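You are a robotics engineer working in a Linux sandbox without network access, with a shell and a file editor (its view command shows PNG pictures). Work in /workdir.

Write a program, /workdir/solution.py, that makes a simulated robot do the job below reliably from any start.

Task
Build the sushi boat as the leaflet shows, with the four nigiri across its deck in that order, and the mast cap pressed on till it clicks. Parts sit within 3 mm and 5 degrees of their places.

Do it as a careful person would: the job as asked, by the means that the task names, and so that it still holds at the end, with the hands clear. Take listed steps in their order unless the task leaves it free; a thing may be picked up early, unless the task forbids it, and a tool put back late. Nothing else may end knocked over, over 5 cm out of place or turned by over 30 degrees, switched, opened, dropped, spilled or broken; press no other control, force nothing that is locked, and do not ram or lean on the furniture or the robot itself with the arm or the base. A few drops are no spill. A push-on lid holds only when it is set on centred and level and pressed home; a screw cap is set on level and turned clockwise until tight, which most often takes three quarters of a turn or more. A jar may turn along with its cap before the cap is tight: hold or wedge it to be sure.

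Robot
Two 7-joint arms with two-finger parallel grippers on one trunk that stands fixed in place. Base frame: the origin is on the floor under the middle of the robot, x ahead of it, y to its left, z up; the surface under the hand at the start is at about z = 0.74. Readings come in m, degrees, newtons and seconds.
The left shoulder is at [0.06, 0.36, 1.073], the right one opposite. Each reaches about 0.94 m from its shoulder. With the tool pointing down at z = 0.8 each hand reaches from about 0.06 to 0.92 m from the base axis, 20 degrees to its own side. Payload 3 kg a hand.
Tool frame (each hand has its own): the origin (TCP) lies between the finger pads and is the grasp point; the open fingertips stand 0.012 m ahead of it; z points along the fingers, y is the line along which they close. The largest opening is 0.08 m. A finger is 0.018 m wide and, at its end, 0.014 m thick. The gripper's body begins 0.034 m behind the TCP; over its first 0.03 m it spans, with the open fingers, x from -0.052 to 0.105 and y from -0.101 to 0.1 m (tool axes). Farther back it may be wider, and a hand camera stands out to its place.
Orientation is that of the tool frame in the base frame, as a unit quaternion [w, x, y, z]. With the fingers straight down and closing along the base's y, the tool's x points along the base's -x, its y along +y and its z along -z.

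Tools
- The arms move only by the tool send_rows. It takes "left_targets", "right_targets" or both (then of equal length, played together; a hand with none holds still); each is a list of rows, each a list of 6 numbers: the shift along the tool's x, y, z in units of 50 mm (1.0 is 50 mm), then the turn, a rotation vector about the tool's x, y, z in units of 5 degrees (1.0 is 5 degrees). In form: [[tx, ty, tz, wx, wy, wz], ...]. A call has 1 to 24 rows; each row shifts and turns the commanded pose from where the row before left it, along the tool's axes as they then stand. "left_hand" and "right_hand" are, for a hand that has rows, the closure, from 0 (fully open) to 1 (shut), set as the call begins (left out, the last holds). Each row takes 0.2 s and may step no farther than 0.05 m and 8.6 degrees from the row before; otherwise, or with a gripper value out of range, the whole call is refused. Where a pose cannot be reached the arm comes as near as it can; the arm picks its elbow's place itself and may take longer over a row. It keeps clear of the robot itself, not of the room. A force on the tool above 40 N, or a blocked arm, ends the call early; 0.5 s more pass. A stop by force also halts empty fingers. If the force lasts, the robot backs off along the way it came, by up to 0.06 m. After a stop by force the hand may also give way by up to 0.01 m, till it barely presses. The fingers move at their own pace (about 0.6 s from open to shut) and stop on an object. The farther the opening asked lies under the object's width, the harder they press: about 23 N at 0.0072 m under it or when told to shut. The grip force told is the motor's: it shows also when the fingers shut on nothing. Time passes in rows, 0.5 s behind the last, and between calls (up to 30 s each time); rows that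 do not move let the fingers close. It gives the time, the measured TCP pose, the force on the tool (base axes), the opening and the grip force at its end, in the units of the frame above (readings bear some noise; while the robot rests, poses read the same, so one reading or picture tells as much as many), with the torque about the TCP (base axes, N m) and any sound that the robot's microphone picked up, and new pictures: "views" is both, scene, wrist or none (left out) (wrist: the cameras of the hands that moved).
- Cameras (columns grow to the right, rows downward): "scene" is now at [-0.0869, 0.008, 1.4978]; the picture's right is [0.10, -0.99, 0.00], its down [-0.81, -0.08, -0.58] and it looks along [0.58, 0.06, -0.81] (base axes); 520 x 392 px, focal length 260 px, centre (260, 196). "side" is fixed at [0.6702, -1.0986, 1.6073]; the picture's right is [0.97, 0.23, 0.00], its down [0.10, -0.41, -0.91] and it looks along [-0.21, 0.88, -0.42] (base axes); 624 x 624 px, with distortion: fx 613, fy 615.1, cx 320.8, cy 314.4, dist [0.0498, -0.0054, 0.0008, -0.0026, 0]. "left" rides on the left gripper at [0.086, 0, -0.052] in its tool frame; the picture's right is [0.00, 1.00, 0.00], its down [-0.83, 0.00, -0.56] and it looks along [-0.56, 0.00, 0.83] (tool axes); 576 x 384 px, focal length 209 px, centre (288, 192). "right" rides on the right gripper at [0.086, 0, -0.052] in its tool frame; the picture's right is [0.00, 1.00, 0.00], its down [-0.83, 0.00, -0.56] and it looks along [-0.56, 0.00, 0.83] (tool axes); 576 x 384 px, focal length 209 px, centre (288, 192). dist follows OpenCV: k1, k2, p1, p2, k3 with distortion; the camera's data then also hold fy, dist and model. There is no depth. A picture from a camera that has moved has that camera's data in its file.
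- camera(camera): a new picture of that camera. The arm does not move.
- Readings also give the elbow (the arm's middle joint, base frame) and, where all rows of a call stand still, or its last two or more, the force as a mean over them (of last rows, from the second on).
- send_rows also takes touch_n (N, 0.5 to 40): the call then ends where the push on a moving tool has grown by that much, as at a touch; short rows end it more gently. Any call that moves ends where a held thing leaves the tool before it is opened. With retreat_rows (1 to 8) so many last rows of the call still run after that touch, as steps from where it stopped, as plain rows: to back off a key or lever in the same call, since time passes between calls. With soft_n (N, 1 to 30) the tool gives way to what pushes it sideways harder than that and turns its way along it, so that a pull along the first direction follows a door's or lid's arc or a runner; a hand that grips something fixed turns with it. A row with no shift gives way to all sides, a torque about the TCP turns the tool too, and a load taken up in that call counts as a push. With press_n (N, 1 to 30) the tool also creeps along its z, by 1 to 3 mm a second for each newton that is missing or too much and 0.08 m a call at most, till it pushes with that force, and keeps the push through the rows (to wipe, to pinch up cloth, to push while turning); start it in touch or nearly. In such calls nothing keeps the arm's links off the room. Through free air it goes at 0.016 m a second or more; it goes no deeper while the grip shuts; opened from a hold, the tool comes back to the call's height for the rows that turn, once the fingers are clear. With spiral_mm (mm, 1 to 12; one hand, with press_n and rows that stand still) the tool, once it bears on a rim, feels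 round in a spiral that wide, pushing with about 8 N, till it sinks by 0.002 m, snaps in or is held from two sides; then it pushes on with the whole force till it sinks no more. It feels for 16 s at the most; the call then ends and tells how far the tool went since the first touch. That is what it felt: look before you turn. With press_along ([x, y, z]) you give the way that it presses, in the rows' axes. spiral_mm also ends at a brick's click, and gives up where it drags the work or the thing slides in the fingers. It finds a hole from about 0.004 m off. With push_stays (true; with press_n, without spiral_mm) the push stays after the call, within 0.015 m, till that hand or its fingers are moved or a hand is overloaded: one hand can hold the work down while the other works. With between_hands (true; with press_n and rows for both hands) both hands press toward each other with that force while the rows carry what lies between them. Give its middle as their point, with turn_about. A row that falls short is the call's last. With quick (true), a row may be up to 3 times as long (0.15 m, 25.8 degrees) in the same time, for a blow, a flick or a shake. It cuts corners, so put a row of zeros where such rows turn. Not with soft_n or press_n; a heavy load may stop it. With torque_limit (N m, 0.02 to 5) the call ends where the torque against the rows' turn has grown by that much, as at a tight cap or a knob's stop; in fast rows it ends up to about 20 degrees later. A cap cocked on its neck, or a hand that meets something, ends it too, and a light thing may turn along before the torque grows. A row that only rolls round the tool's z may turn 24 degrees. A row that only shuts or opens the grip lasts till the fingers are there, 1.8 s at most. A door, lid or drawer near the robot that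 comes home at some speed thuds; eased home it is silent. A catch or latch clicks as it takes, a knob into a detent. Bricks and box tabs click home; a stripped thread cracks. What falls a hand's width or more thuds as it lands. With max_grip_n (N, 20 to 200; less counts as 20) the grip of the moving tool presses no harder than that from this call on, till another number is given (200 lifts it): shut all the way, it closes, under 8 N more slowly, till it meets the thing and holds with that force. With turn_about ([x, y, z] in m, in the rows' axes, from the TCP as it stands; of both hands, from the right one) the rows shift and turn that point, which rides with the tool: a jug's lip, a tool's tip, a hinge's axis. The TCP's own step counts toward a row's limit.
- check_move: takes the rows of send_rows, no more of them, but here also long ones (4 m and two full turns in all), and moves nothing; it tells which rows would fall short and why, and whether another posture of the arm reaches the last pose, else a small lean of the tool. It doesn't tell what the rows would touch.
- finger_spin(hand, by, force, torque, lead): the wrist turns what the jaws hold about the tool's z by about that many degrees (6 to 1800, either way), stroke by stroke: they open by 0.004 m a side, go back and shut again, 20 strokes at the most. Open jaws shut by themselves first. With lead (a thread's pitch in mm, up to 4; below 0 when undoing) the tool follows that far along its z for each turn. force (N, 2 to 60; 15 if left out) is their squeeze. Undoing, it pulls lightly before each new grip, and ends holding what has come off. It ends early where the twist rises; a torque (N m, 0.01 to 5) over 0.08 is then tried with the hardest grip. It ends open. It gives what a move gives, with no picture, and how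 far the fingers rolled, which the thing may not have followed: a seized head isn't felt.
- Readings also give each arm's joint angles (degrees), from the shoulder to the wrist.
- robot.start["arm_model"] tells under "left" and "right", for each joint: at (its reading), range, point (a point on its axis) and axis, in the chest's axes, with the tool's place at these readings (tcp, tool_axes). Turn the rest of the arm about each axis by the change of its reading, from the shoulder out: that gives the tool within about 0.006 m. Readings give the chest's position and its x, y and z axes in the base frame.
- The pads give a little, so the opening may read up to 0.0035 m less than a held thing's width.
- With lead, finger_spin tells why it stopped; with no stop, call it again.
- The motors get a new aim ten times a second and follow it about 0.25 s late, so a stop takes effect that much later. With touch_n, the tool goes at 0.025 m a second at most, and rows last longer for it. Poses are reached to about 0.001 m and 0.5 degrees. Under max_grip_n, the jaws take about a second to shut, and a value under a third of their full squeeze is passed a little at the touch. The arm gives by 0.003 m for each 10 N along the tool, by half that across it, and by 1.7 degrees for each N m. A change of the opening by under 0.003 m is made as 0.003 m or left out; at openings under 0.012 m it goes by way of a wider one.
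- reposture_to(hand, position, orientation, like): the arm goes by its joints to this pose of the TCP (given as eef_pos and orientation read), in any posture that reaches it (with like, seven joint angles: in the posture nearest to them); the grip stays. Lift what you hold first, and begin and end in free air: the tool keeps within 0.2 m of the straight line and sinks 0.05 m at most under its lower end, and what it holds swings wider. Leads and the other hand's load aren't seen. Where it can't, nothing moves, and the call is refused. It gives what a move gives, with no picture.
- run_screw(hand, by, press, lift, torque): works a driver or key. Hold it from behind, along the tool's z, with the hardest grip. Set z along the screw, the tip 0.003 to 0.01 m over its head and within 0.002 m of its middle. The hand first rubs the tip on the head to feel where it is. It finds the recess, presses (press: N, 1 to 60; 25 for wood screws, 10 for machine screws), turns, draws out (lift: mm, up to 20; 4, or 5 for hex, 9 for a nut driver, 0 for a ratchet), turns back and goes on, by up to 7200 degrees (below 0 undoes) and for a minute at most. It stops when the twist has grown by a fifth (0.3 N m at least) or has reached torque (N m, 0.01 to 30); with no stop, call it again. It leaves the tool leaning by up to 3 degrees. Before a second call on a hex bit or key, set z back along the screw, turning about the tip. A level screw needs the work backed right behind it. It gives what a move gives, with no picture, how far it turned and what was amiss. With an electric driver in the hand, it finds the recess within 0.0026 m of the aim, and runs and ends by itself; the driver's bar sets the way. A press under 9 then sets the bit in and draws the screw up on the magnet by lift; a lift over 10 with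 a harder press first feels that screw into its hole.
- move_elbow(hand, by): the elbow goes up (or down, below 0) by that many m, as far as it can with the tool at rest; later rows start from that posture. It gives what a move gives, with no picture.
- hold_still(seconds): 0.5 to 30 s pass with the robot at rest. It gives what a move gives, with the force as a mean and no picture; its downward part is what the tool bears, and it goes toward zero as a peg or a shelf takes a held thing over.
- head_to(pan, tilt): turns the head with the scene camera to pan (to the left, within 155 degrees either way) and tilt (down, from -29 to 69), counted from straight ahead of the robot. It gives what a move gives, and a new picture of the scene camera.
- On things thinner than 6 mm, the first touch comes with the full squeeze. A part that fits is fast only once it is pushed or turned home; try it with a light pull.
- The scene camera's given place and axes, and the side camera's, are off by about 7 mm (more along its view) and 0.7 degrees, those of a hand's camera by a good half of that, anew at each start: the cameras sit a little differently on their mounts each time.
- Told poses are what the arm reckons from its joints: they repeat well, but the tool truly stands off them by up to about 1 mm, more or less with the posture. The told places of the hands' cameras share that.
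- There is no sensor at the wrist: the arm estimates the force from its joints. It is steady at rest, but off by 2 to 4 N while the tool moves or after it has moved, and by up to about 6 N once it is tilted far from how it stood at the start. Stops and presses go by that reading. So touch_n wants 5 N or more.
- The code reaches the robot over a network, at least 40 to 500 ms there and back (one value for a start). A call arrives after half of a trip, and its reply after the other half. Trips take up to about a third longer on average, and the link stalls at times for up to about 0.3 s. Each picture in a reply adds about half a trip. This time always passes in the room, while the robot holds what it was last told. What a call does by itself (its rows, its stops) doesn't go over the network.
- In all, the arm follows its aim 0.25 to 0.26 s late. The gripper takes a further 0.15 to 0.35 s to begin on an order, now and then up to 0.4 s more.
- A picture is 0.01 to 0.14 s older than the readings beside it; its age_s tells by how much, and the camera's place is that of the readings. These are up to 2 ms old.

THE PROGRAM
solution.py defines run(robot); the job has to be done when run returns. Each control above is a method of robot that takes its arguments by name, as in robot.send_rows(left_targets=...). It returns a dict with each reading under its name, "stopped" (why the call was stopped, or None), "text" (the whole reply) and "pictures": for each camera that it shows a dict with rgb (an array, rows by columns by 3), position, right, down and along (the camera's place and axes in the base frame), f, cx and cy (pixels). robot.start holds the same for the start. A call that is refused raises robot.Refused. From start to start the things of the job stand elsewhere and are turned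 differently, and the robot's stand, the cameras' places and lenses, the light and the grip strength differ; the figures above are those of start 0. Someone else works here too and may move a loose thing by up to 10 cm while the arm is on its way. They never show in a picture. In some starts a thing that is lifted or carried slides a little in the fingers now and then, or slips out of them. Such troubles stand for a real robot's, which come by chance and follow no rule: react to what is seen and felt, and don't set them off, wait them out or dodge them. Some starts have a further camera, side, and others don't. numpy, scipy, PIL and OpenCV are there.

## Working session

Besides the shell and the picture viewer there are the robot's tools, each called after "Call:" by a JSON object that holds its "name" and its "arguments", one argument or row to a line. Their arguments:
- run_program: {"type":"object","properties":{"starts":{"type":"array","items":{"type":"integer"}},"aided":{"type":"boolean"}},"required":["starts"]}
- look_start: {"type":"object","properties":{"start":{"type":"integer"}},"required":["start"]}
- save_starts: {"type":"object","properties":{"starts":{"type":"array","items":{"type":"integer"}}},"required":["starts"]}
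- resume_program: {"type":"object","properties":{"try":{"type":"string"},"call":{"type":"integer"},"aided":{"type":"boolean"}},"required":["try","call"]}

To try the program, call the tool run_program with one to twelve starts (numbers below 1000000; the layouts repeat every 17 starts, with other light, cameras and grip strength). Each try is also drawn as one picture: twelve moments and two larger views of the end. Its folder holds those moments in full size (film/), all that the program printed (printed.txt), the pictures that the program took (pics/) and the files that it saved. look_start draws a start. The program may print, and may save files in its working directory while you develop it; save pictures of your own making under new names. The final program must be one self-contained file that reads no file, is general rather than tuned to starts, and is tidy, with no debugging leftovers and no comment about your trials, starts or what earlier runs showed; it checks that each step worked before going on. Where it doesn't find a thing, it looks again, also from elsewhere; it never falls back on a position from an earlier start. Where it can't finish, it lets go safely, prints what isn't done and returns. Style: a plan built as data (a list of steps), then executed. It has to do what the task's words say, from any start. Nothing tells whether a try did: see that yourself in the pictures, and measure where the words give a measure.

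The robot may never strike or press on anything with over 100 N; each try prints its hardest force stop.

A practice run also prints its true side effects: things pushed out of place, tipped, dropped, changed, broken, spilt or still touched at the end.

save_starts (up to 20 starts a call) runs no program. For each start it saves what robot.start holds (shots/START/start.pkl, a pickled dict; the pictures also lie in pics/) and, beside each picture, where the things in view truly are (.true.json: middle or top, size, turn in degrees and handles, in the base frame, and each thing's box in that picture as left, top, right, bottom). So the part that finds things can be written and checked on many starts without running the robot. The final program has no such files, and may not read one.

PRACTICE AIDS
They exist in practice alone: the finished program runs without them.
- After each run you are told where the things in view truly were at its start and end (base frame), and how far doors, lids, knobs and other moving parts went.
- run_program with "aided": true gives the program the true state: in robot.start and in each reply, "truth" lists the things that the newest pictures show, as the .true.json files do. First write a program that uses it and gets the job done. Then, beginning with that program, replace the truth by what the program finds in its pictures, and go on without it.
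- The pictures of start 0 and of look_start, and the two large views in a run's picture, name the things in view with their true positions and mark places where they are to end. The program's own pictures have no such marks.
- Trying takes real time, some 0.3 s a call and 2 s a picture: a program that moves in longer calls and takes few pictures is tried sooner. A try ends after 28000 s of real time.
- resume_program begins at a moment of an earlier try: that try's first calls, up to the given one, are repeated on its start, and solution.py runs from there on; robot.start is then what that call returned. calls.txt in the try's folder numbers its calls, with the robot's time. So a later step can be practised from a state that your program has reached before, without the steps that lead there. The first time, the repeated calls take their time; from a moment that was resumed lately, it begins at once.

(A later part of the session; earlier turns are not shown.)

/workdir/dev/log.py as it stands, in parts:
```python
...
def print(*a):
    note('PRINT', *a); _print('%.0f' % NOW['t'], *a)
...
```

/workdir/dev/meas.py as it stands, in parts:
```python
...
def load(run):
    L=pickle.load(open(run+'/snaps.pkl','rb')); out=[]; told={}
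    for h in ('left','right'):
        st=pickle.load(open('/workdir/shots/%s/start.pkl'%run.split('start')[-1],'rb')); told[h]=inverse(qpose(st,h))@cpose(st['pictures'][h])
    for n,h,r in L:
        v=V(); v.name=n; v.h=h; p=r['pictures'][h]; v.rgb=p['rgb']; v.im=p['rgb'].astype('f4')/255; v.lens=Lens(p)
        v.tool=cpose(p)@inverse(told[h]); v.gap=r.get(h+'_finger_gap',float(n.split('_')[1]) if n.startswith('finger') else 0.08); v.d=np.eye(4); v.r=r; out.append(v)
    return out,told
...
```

View /workdir/v/cap_231_234.png

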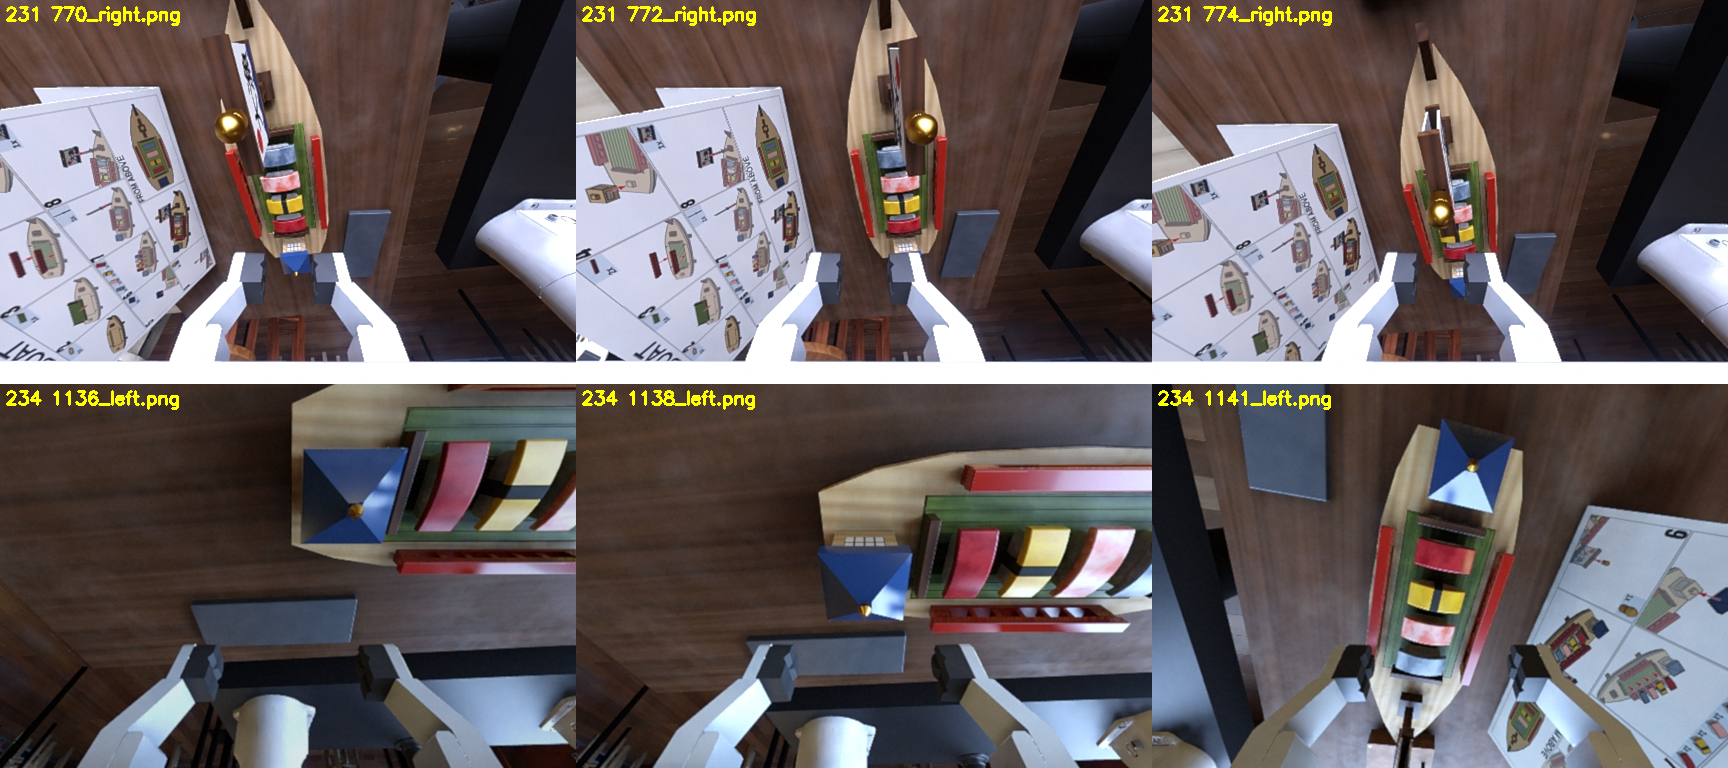

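View /workdir/v/end_231_234.png

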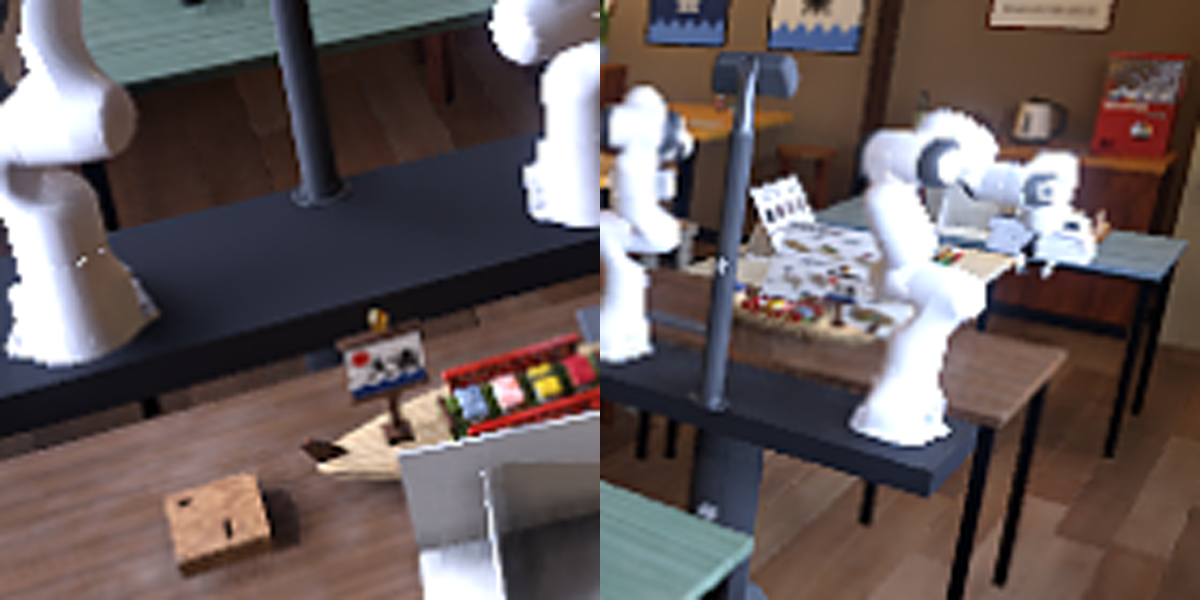

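```bash
cd /workdir && python - <<'E'
import cv2,glob,numpy as np,os
fs=sorted(glob.glob('/workdir/runs/061_start234/pics/*.png'),key=lambda f:int(os.path.basename(f).split('_')[0]))[-48:]
print([os.path.basename(f)[:-4] for f in fs])
ims=[]
for f in fs:
    im=cv2.resize(cv2.imread(f),(300,200),interpolation=cv2.INTER_AREA); cv2.putText(im,os.path.basename(f)[:-4],(3,14),0,0.5,(0,255,255),1); ims.append(im)
cv2.imwrite('/workdir/v/tail_234.png',np.vstack([np.hstack(ims[i:i+6]) for i in range(0,48,6)]))
E
sed -n 2130,2270p solution.py
```

```text
['1003_right', '1006_right', '1010_right', '1013_right', '1018_left', '1021_left', '1024_left', '1027_left', '1032_left', '1034_left', '1036_left', '1041_left', '1043_left', '1045_left', '1050_left', '1052_left', '1054_left', '1059_left', '1062_left', '1064_left', '1069_left', '1071_left', '1073_left', '1077_left', '1081_left', '1084_left', '1088_left', '1090_left', '1092_left', '1098_left', '1100_left', '1102_left', '1105_left', '1108_left', '1110_left', '1114_left', '1116_left', '1118_left', '1122_left', '1127_left', '1130_left', '1134_left', '1136_left', '1138_left', '1141_left', '1144_left', '1147_left', '1150_left']
            if thing.hangs or thing.round:
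                fit(thing, HANGING if thing.hangs else ROLLING, views, self.scene.known())
            self.refit_base(arm, step, views)
            if thing.soft:  # close views of the deck tell little of where the hull is lengthwise
                self.scene.relocate(hull, hull.pose @ shift(0.6 * (inverse(hull.pose) @ from_afar)[0, 3]))
            if height:
                arm.settle(hovering(height))
                views.append(arm.take_picture())

    def insert(self, arm, step):
        """Pushes the held part home. Where it meets the rim of its seat, it is tried again a little to the side."""
        thing = arm.load
        for x, y in FEELERS:
            found = self.held_holds(arm, self.goal(step))
            if not found:
                break
            spin = inverse(self.goal(step)) @ found[0].pose
            self.line_up(arm, step, spin)
            across = arm.aim[:3, 1]
            aside = shift(*(x * np.cross(across, UP) + y * across) * MM)
            if self.lower(arm, aside @ self.goal(step) @ spin, step.depth, step.push):
                return self.release(arm, found[0].opening)
        if not found or thing.name != 'mast':  # the mast cannot stand by itself, so it stays in the hand
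            self.park(arm)
        raise Setback(f'the {thing.name} did not go home')

    def in_place(self, step, arm, views):
        """Whether the pictures show the part on its seat; if they don't, it counts as loose again."""
        scene, thing = self.scene, self.scene[step.part]
        self.refit_base(arm, step, views)
        before, goal = thing.pose, self.goal(step)
        thing.pose = goal
        shown = self.refit(thing, UPRIGHT if thing.soft else SEATED, views) and self.shows(thing, views, 0.62)
        error = (thing.middle - apply(goal, thing.shape.middle)) / MM
        angle = min(apart(thing.pose @ spin, goal)[1] for spin in thing.spins)
        limit = 1.9 if thing.soft and thing not in scene.built else 2.3
        near = np.linalg.norm(error[:2]) < limit and -5 < error[2] < 3
        good = shown and near and (angle < 4 or thing.round)
        scene.built = [part for part in scene.built if part is not thing] + [thing] * bool(good)
        thing.pose = goal if good else before
        return good

    def shed(self, arm):
        """Finds a load that has left the fingers. One that is still in them is first set back by touch alone."""
        thing, origin = arm.load, arm.taken
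        if arm.feels():
            if np.linalg.norm((arm.aim - origin.tool)[:2, 3]) > 5 * MM:
                with suppress(Setback):
                    self.go(arm, raised(origin.tool, 0.06))
            arm.move(raised(arm.aim, (origin.tool - arm.aim)[2, 3]), 0.002, touch=6)
        place = apply(arm.pose, thing.middle)
        arm.load, thing.held = None, False
        thing.pose = min(origin.pose, arm.leave.pose, key=lambda pose: np.linalg.norm(pose[:3, 3] - place))
        arm.set_fingers(origin.opening)
        arm.move(raised(arm.aim, 0.03), 0.01, touch=10)
        self.search(thing, arm, place)

    def recover(self):
        """Backs off after a setback, and gives up a load that has slipped or that will go nowhere."""
        for arm in self.arms:
            if arm.load and (arm.stalls > 6 or not self.follow_load(arm, arm.take_picture())):
                self.shed(arm)
            elif arm.aim[2, 3] < 1.0:
                arm.move(raised(arm.aim, 0.03), 0.01, touch=10)

    def persist(self, attempt, tries=14):
        """Repeats an attempt till it succeeds."""
        trouble = None
        for _ in range(tries):
            try:
                if trouble:
                    self.recover()
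                trouble = None
                if attempt():
                    return
            except Setback as setback:
                trouble = setback
                print('Setback:', setback)
        raise Setback(trouble or 'too many tries')

    def pick_up(self, step, take, leave):
        """Takes hold of a part, unless a close look shows that it needs another grip or is in its place already."""
        thing, arm = self.scene[step.part], take.arm
        thing.misses[arm, take.grip] += 1
        hold = self.approach(thing, take)
        seated = np.linalg.norm((thing.pose - self.goal(step))[:3, 3]) < 0.012
        done = seated and not thing.soft and self.in_place(step, arm, self.look_near(arm, arm.aim, 0))
        if hold and not done:
            arm.leave, arm.stalls = leave, 0
            self.grasp(thing, hold, step.depth if seated else STAND_DEPTH * thing.stands)
            thing.misses[arm, take.grip] -= 1

    def ways(self, step, direct):
        """The holds to take and leave a part by. If there are none, it is looked at anew, and then given room."""
        thing = self.scene[step.part]
        _, take, leave = choose(self.scene, thing, self.goal(step), self.arms, direct)
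        if not take:
            arm, place = self.arm_near(thing.middle), thing.middle
            if not self.locate(thing, self.look_closely(arm, place), place, 0.14):
                self.search(thing, arm, place)
            _, take, leave = choose(self.scene, thing, self.goal(step), self.arms, direct)
        if not take:
            self.make_room(thing)
            _, take, leave = choose(self.scene, thing, self.goal(step), self.arms, direct)
        return take, leave

    def carry(self, step, direct=True):
        """Takes a part to its seat, or to an open place on the way. Tells whether it got where it was meant to."""
        thing = self.scene[step.part]
        if not thing.held:
            take, leave = self.ways(step, direct)
            if take:
                self.pick_up(step, take, leave)
            if not thing.held:
                return thing in self.scene.built
        arm = next(arm for arm in self.arms if arm.load)
        arm.stalls += 1
        if arm.leave.parking or arm.stalls > 3:
            self.park(arm)
            return not direct
        if arm.leave.onward:
            self.hand_over(arm)
            return False
        self.insert(arm, step)
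        views = self.look_round(arm, thing.middle, 0.23) if thing.soft else self.look_near(arm, arm.aim, 0.01)
        return self.stays(step, arm, views)

    def shut_in(self, step):
        """The later steps whose parts would be hard to get at once this step is done."""
        scene, part = self.scene, self.scene[step.part]
        seated = apply(self.goal(step), part.shape.skin.points)
        for later in PLAN[PLAN.index(step) + 1:]:
            thing = scene.things.get(later.part)
            if later.action is step.action and not thing.hangs and cKDTree(seated).query(thing.middle)[0] < 0.2:
                afterwards = np.vstack([scene.obstacles(thing, part), seated])
                now, then = (holds(thing, thing.pose, thing.grips, self.arms, obstacles, ROOMS_TO_TAKE)
                             for obstacles in (scene.obstacles(thing), afterwards))
                if now and (not then or then[0].cost > now[0].cost + 4):
                    yield later

    def stays(self, step, arm, views):
```

View /workdir/v/tail_234.png

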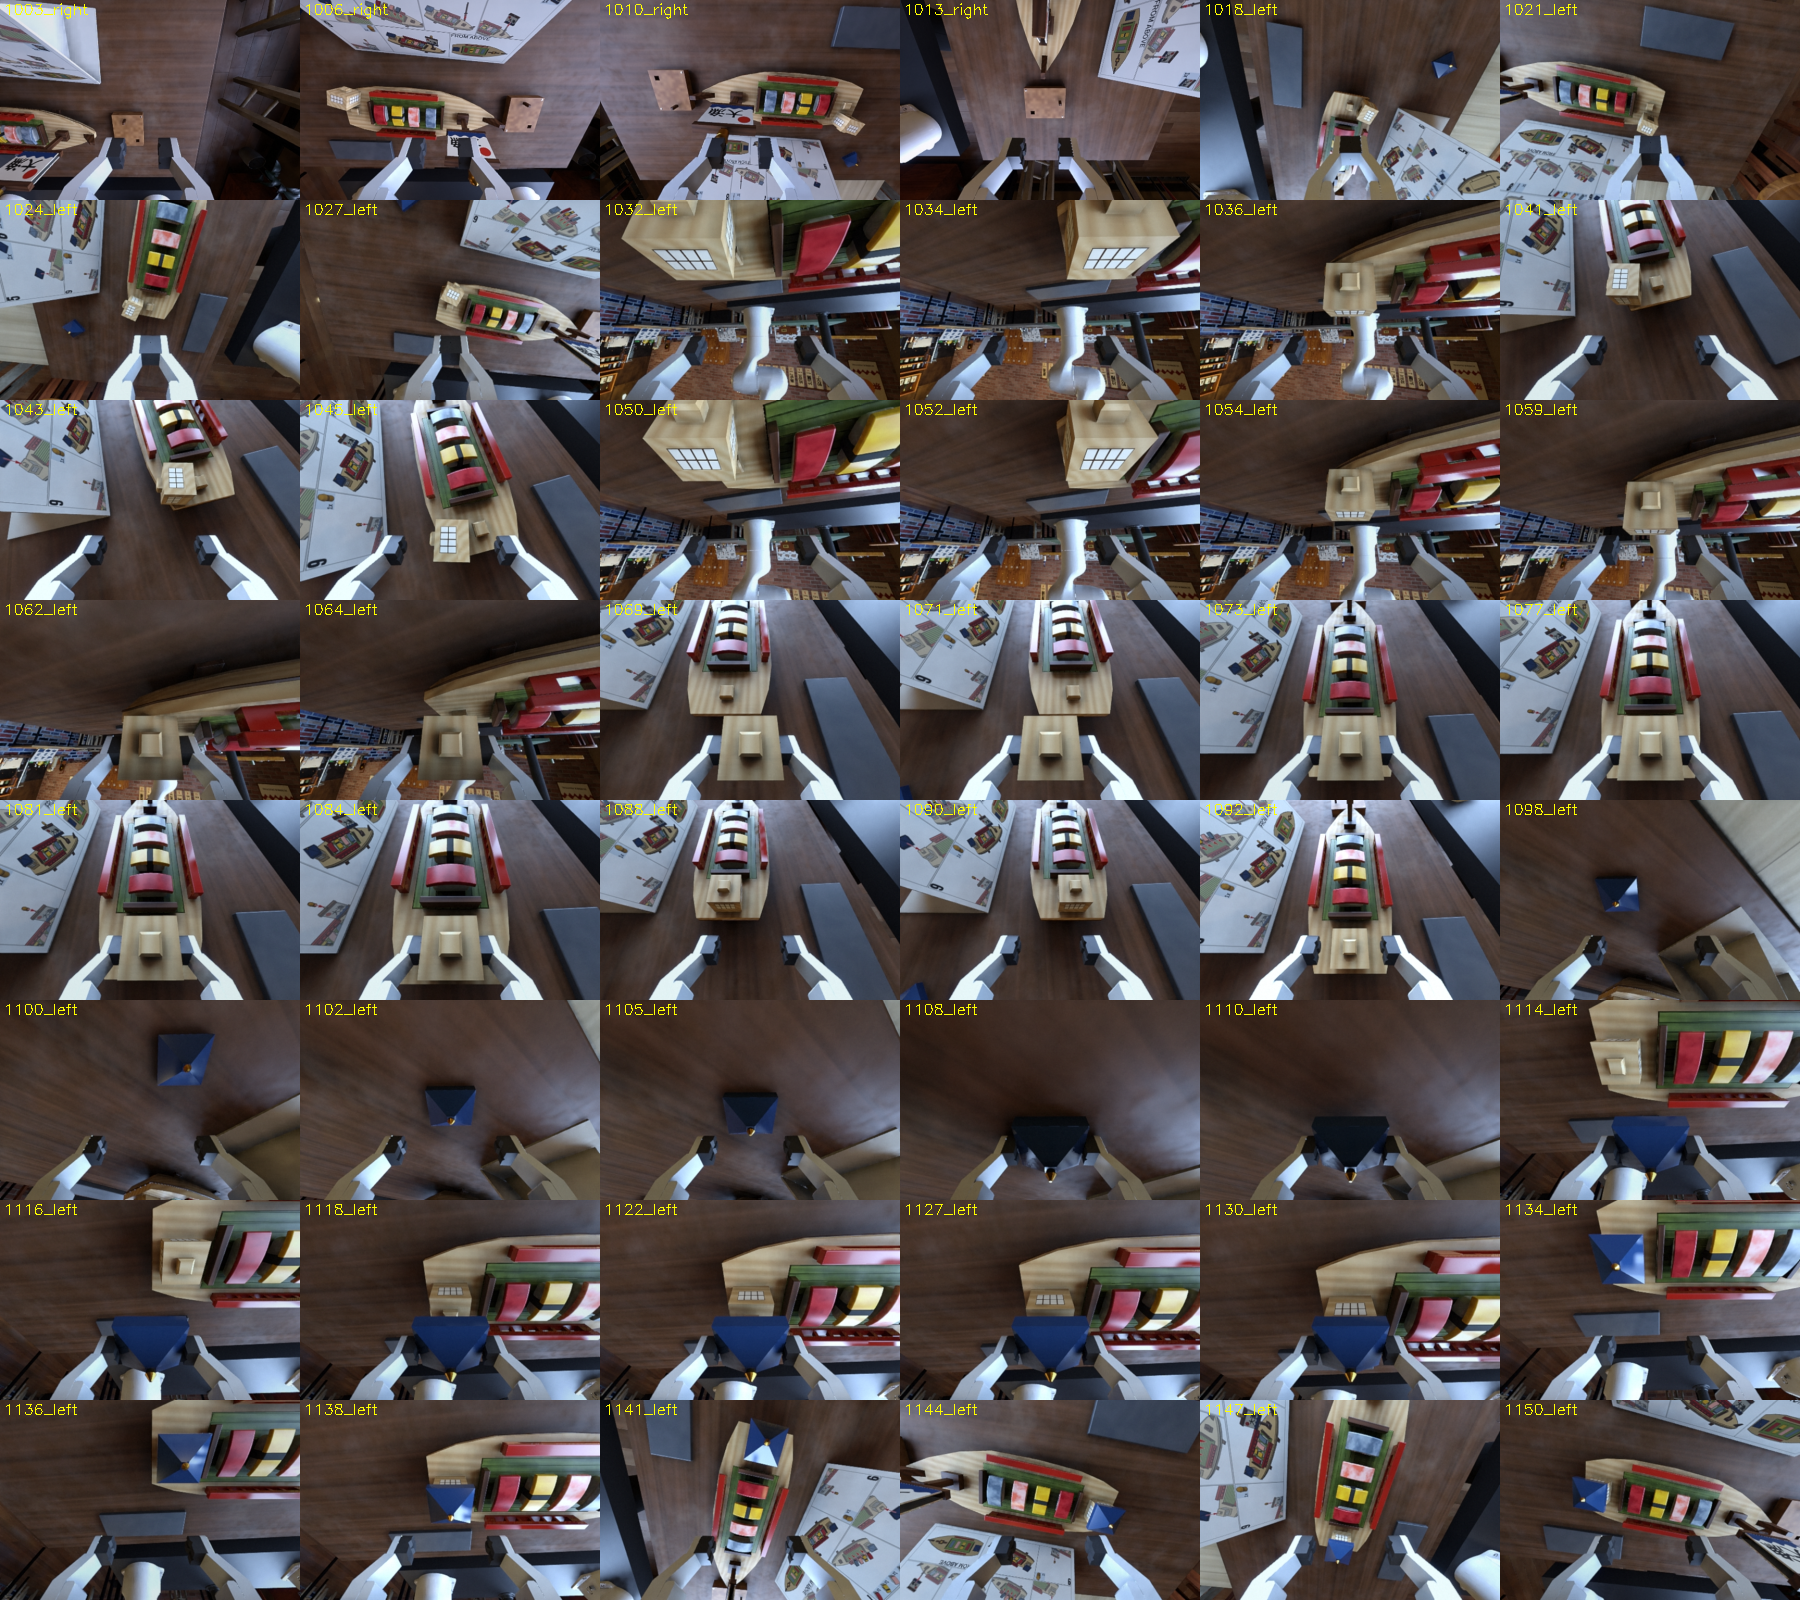

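```bash
cd /workdir && python - <<'E'
import cv2,glob,numpy as np,os
fs=sorted(glob.glob('/workdir/runs/061_start234/pics/*.png'),key=lambda f:int(os.path.basename(f).split('_')[0]))
print(len(fs))
fs=fs[:-48]
sel=fs[-144::3]
ims=[]
for f in sel:
    im=cv2.resize(cv2.imread(f),(300,200),interpolation=cv2.INTER_AREA); cv2.putText(im,os.path.basename(f)[:-4],(3,14),0,0.5,(0,255,255),1); ims.append(im)
cv2.imwrite('/workdir/v/mid_234.png',np.vstack([np.hstack(ims[i:i+6]) for i in range(0,48,6)]))
E
```

```text
317
```

View /workdir/v/mid_234.png

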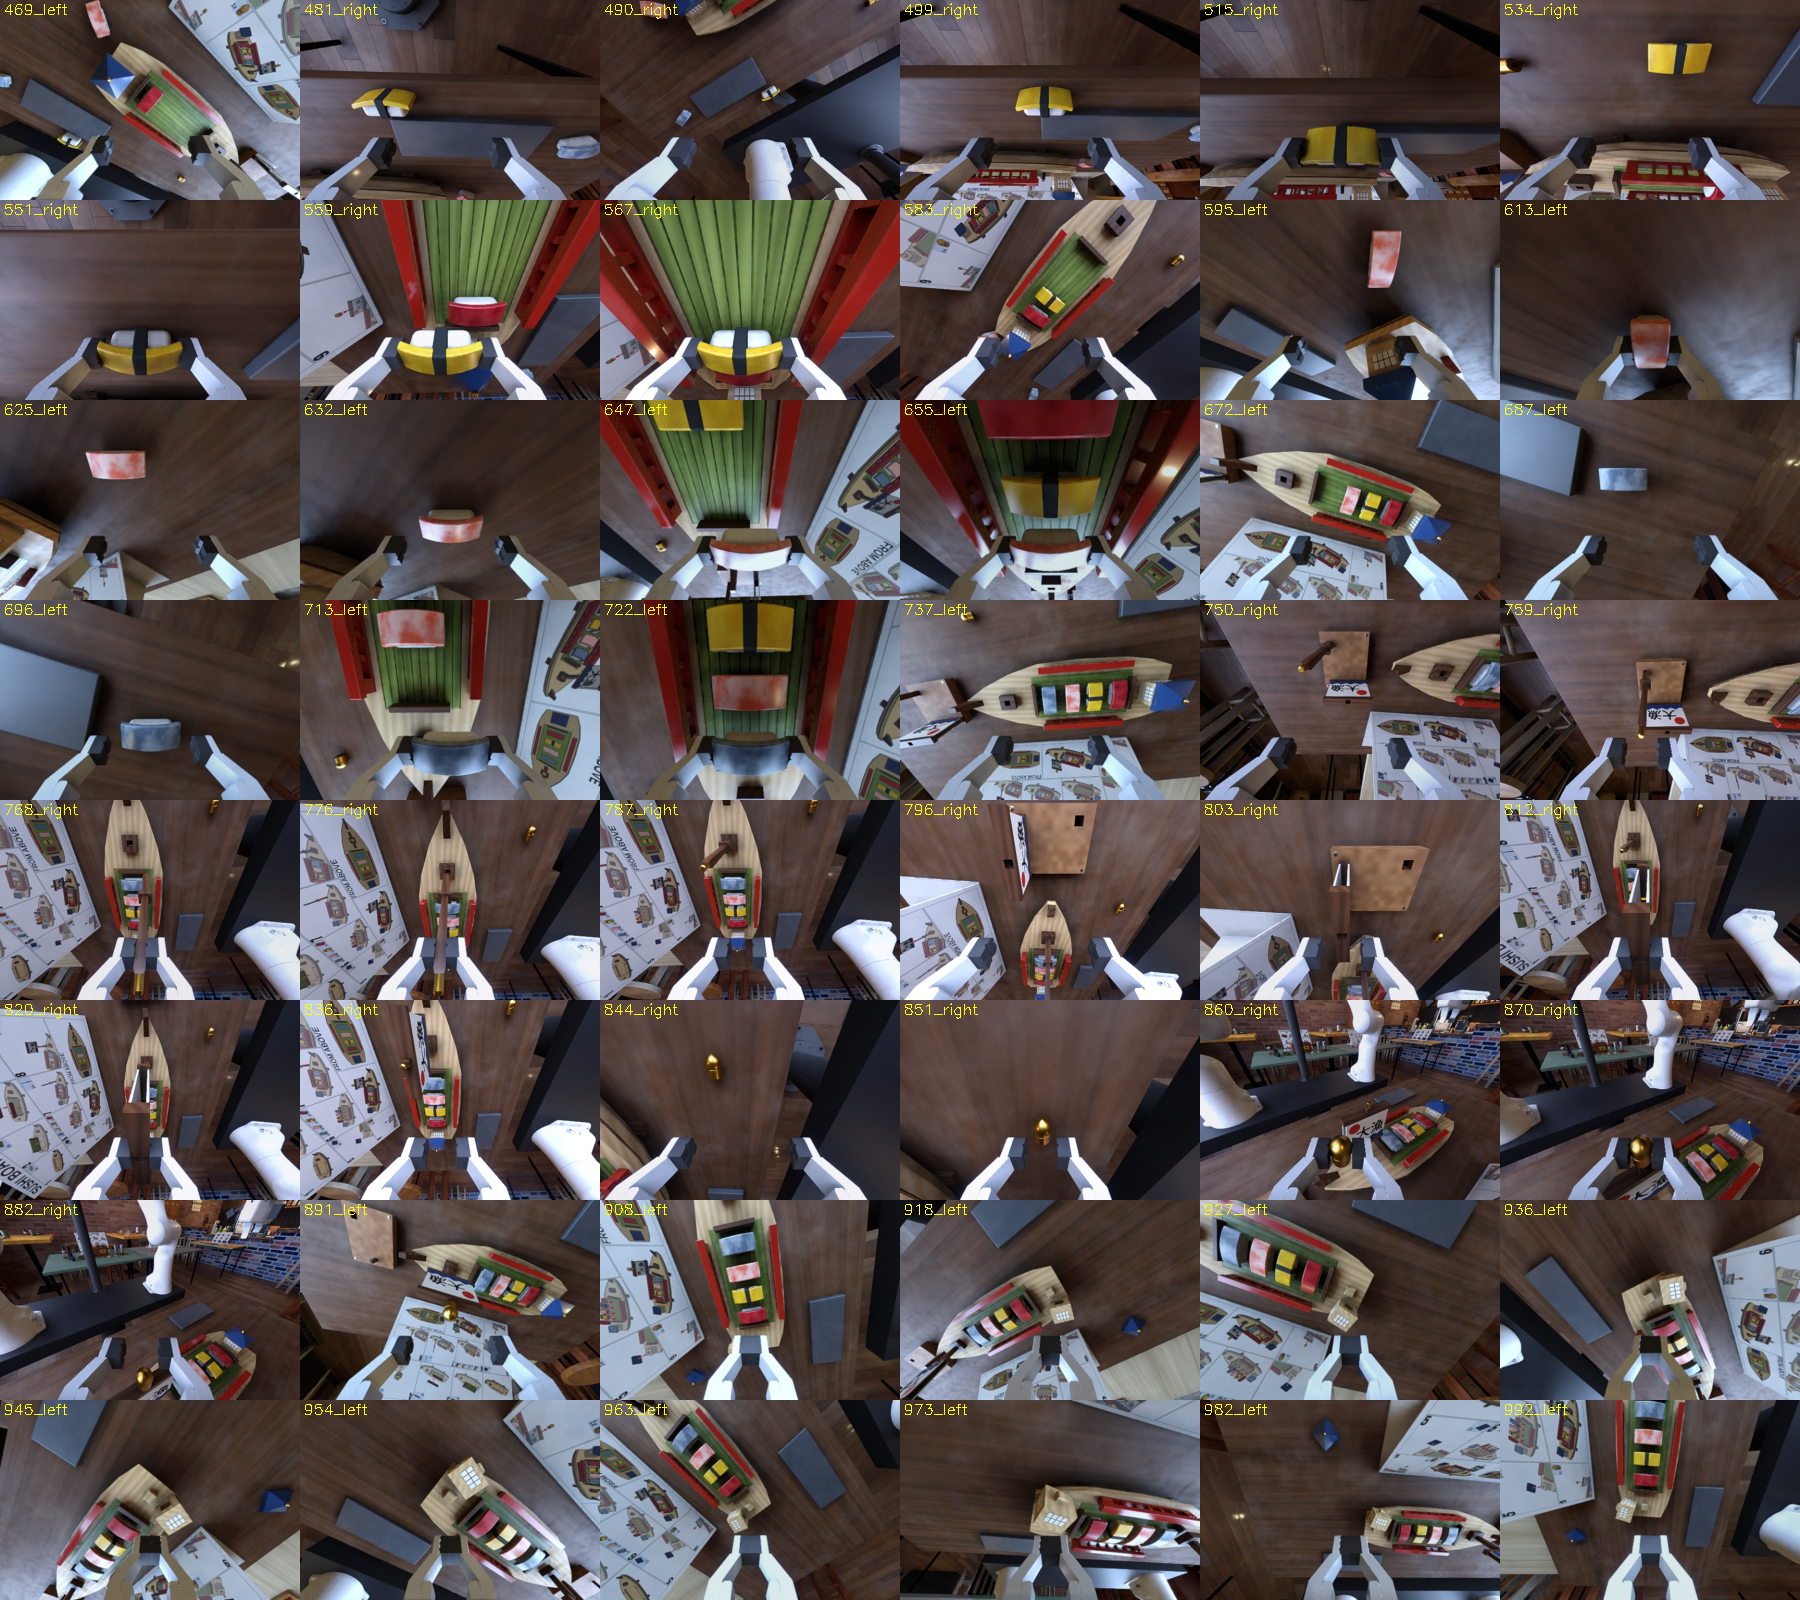

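```bash
cd /workdir && python - <<'E'
import cv2,glob,numpy as np,os,json
fs=sorted(glob.glob('/workdir/runs/061_start234/pics/*.png'),key=lambda f:int(os.path.basename(f).split('_')[0]))
fs=[f for f in fs if 884<=int(os.path.basename(f).split('_')[0])<=915]
ims=[]
for f in fs:
    j=json.load(open(f[:-4]+'.json')); print(os.path.basename(f),{k:j[k] for k in j if k in('position','along','time_s','age_s')})
    im=cv2.imread(f); cv2.putText(im,os.path.basename(f)[:-4],(3,18),0,0.6,(0,255,255),2); ims.append(im)
while len(ims)%3: ims.append(ims[0]*0)
cv2.imwrite('/workdir/v/press_234.png',np.vstack([np.hstack(ims[i:i+3]) for i in range(0,len(ims),3)]))
print(j.keys())
E
sed -n 800,870p runs/061_start234/calls.txt | paste - - - ; cat dev/res.py; cat dev/log.py | head -80; cat dev/build.sh
```

```text
887_left.png {'position': [0.4776, -0.0321, 1.0882], 'along': [0.538, 0.1532, -0.8289], 'age_s': 0.025}
889_left.png {'position': [0.4957, -0.0997, 1.0882], 'along': [0.5382, 0.1535, -0.8288], 'age_s': 0.053}
891_left.png {'position': [0.4382, -0.0795, 1.0682], 'along': [0.538, 0.1537, -0.8288], 'age_s': 0.021}
902_left.png {'position': [0.5608, 0.225, 1.0218], 'along': [-0.0899, -0.3385, -0.9366], 'age_s': 0.044}
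905_left.png {'position': [0.4571, 0.1667, 1.0222], 'along': [0.3323, -0.0852, -0.9393], 'age_s': 0.037}
908_left.png {'position': [0.5152, 0.0628, 1.0218], 'along': [0.0864, 0.3333, -0.9389], 'age_s': 0.026}
911_left.png {'position': [0.6184, 0.121, 1.0214], 'along': [-0.337, 0.0869, -0.9375], 'age_s': 0.021}
915_left.png {'position': [0.5897, 0.3107, 1.0485], 'along': [-0.1986, -0.283, -0.9384], 'age_s': 0.046}
dict_keys(['position', 'right', 'down', 'along', 'f', 'cx', 'cy', 'age_s'])
800 1710.0 s send_rows	801 1711.7 s send_rows	802 1713.3 s send_rows
803 1714.4 s send_rows	804 1717.0 s send_rows	805 1718.6 s send_rows
806 1720.3 s send_rows	807 1721.4 s send_rows	808 1724.1 s send_rows
809 1725.8 s send_rows	810 1727.5 s send_rows	811 1730.4 s send_rows
812 1731.5 s send_rows	813 1733.8 s send_rows	814 1736.0 s send_rows
815 1738.2 s send_rows	816 1739.3 s send_rows	817 1741.7 s send_rows
818 1742.8 s send_rows	819 1747.6 s reposture_to	820 1749.1 s send_rows
821 1752.2 s reposture_to	822 1753.6 s send_rows	823 1754.7 s send_rows
824 1756.7 s send_rows	825 1757.8 s send_rows	826 1759.9 s send_rows
827 1760.9 s send_rows	828 1763.3 s send_rows	829 1765.8 s send_rows
830 1768.1 s send_rows	831 1770.5 s send_rows	832 1773.4 s send_rows
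833 1776.3 s send_rows	834 1779.2 s send_rows	835 1781.6 s send_rows
836 1786.0 s reposture_to	837 1787.5 s send_rows	838 1788.5 s send_rows
839 1791.8 s reposture_to	840 1793.3 s send_rows	841 1794.4 s send_rows
842 1797.9 s reposture_to	843 1799.4 s send_rows	844 1800.4 s send_rows
845 1808.0 s reposture_to	846 1809.5 s send_rows	847 1810.6 s send_rows
848 1817.7 s reposture_to	849 1819.2 s send_rows	850 1820.2 s send_rows
851 1823.6 s reposture_to	852 1825.0 s send_rows	853 1826.2 s send_rows
854 1829.4 s reposture_to	855 1831.0 s send_rows	856 1832.1 s send_rows
857 1836.6 s reposture_to	858 1838.0 s send_rows	859 1839.2 s send_rows
860 1842.3 s reposture_to	861 1843.8 s send_rows	862 1844.9 s send_rows
863 1848.2 s reposture_to	864 1849.7 s send_rows	865 1850.8 s send_rows
866 1857.9 s reposture_to	867 1859.5 s send_rows	868 1860.5 s send_rows
869 1864.2 s reposture_to	870 1865.8 s send_rows	


# ---- resume with a recorded scene (development only)
def resumed(path, rec, first, last, built):
    R = pickle.load(open(path, 'rb')); global _run
    def go(robot):
        st = dict(R['start']); st.update({k: v for k, v in robot.start.items() if k != 'pictures'}); st['pictures'] = {}
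        for h, (nom, m) in R['cams'].items():
            P = shift(*st[h + '_eef_pos']); P[:3, :3] = Rotation.from_quat(np.roll(st[h + '_orientation'], -1)).as_matrix(); P = P @ nom
            st['pictures'][h] = dict(f=208.9, cx=288, cy=192, rgb=np.zeros((384, 576, 3), 'u1'), position=P[:3, 3], right=P[:3, 0], down=P[:3, 1], along=P[:3, 2])
        robot.start = st; b = Builder(robot)
        for a in b.arms:
            a.camera.mount = R['cams'][a.side][1]; a.reading = {k: v for k, v in st.items() if k != 'pictures'}
        for n, (p, held) in R['rec'][rec]['state'].items():
            b.scene[n].pose = p
        b.scene['hull'].sharpness = Thing.sharpness; b.scene.mark_ground(); b.scene.built = [b.scene[n] for n in built]
        HOOK(b)
        for step in PLAN[first:last]:
            step.action(b, step)
        b.let_go()
    _run = go
HOOK = lambda b: None


# ---- development logging (not part of the final program)
import pickle, time, traceback
DBG = []
LOG = []
REC = []
SEEN = {}
NOW = {'truth': None, 't': 0}
def note(*a):
    LOG.append('%6.1f ' % NOW['t'] + ' '.join(str(x) for x in a))
def vec(v):
    return '[' + ' '.join('%.1f' % x for x in v) + ']'
TN = {'hull': 'boat hull', 'deck': 'bamboo deck', 'cabin': 'boat cabin', 'roof': 'cabin roof', 'railing': 'boat railing', 'other railing': 'boat railing',
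      'mast': 'boat mast', 'sail': 'boat sail', 'cap': 'mast cap', 'slate': 'sushi slate', 'leaflet': 'sushi boat leaflet', **{n: n + ' nigiri' for n in NIGIRI}}
def vs_truth(thing, pose):
    m = apply(pose, thing.shape.middle)
    c = [t for t in NOW['truth'] or [] if t['name'] == TN.get(thing.name)]
    if not c:
        return ''
    t = min(c, key=lambda t: np.linalg.norm(m - t['centre']))
    d = (m - t['centre']) / MM
    if thing.name == 'hull':
        d[2] = (pose[2, 3] - 0.792) / MM
    per = 360 / min(thing.folds, 4)
    return 'err' + vec(d) + ' yaw%.1f tilt%.0f/%s' % ((np.arctan2(pose[1, 0], pose[0, 0]) / DEG - t['yaw'] + per / 2) % per - per / 2, tilt_of(pose), t.get('tilt'))
class Spy:
    def __init__(self, robot):
        self.r = robot; self.start = robot.start; self.Refused = robot.Refused; self.n = 0
    def __getattr__(self, name):
        def call(**k):
            self.n += 1
            try:
                rep = getattr(self.r, name)(**k)
            except self.Refused as e:
                note('REFUSED', name, str(e)[:150]); raise
            NOW['t'] = rep.get('time_s', NOW['t']); NOW['call'] = self.n
            if k.get('views'):
                NOW['truth'] = rep.get('truth')
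                busy = [TN.get(a.load.name) for a in NOW['b'].arms if a.load] + [NOW.get('last')]
                NOW['last'] = busy[0]
                for t in NOW['truth'] or []:
                    was = SEEN.get(t['name'])
                    if was and t['name'] not in busy and t['name'] != 'boat railing' and np.linalg.norm(np.subtract(was, t['centre'])) > 0.0025:
                        note('TRUTH', t['name'], 'moved', vec(np.subtract(t['centre'], was) / MM))
                    SEEN[t['name']] = t['centre']
            if rep.get('stopped') and 'as much as was asked' not in rep['stopped'] or rep.get('heard'):
                side = 'left' if 'left_targets' in k or k.get('hand') == 'left' else 'right'
                note('  stop:', str(rep.get('stopped'))[:60], 'heard', rep.get('heard'), 'F', vec(rep[side + '_contact_force']))
            return rep
        return call
def wrap(cls, name, before=None, after=None):
    f = getattr(cls, name)
    def g(*a, **k):
        if before: before(*a, **k)
        r = f(*a, **k)
        if after: after(r, *a, **k)
        return r
    setattr(cls, name, g)
VIEWS = []
def _pic(v, arm, *a):
    v.k = len(VIEWS); VIEWS.append(dict(side=arm.side, jpg=cv2.imencode('.png', v.rgb)[1], tool=v.tool, told=camera_pose(arm.reading['pictures'][arm.side]), read=arm.pose, opening=arm.opening, truth=NOW['truth'], t=NOW['t'], call=NOW.get('call')))
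wrap(Arm, 'take_picture', after=_pic)
_track = track
def track(thing, slack, views, scene):
    p = thing.pose; s0 = edge_support(thing, views, scene); s = _track(thing, slack, views, scene); NOW['fit'] = (p, thing.pose, s, s0); return s
def state(b):
    return {n: (t.pose, t.held) for n, t in b.scene.things.items()}
def _refit0(b, thing, slack, views):
    REC.append(dict(kind='refit', name=thing.name, slack=slack, views=[v.k for v in views], state=state(b)))
def delta(thing, p, q):
    return vec(np.r_[(apply(q @ inverse(p), thing.at(p).pivot) - thing.at(p).pivot) / MM, to_vector(q @ inverse(p))[3:] / DEG])
def _refit(r, b, thing, slack, views):
    p, q, s, s0 = NOW['fit']; REC[-1]['result'] = (q, s)
    note(' #%d' % (len(REC) - 1), thing.name, 'held' * thing.held, '%.2f>%.2f' % (s0, s), '' if r else 'REJECTED', delta(thing, p, q), vs_truth(thing, views[-1].tool @ p if thing.held else q))
wrap(Builder, 'refit', _refit0, _refit)
def _load0(b, arm, view):
    NOW['prior'] = arm.load.pose
    REC.append(dict(kind='load', name=arm.load.name, views=[view.k], state=state(b), ref=NOW['ref']))
def _load(r, b, arm, view):
cd /workdir; cat src/*.py $1 > solution.py
[ -n "$1" ] && sed -i 's/^        shown = most > 0.06 \* len/        DBG.append((trial.name, trial.pose, total, most, support))\n&/' solution.py
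python -c "import ast;ast.parse(open('solution.py').read())"; wc -l solution.py
```

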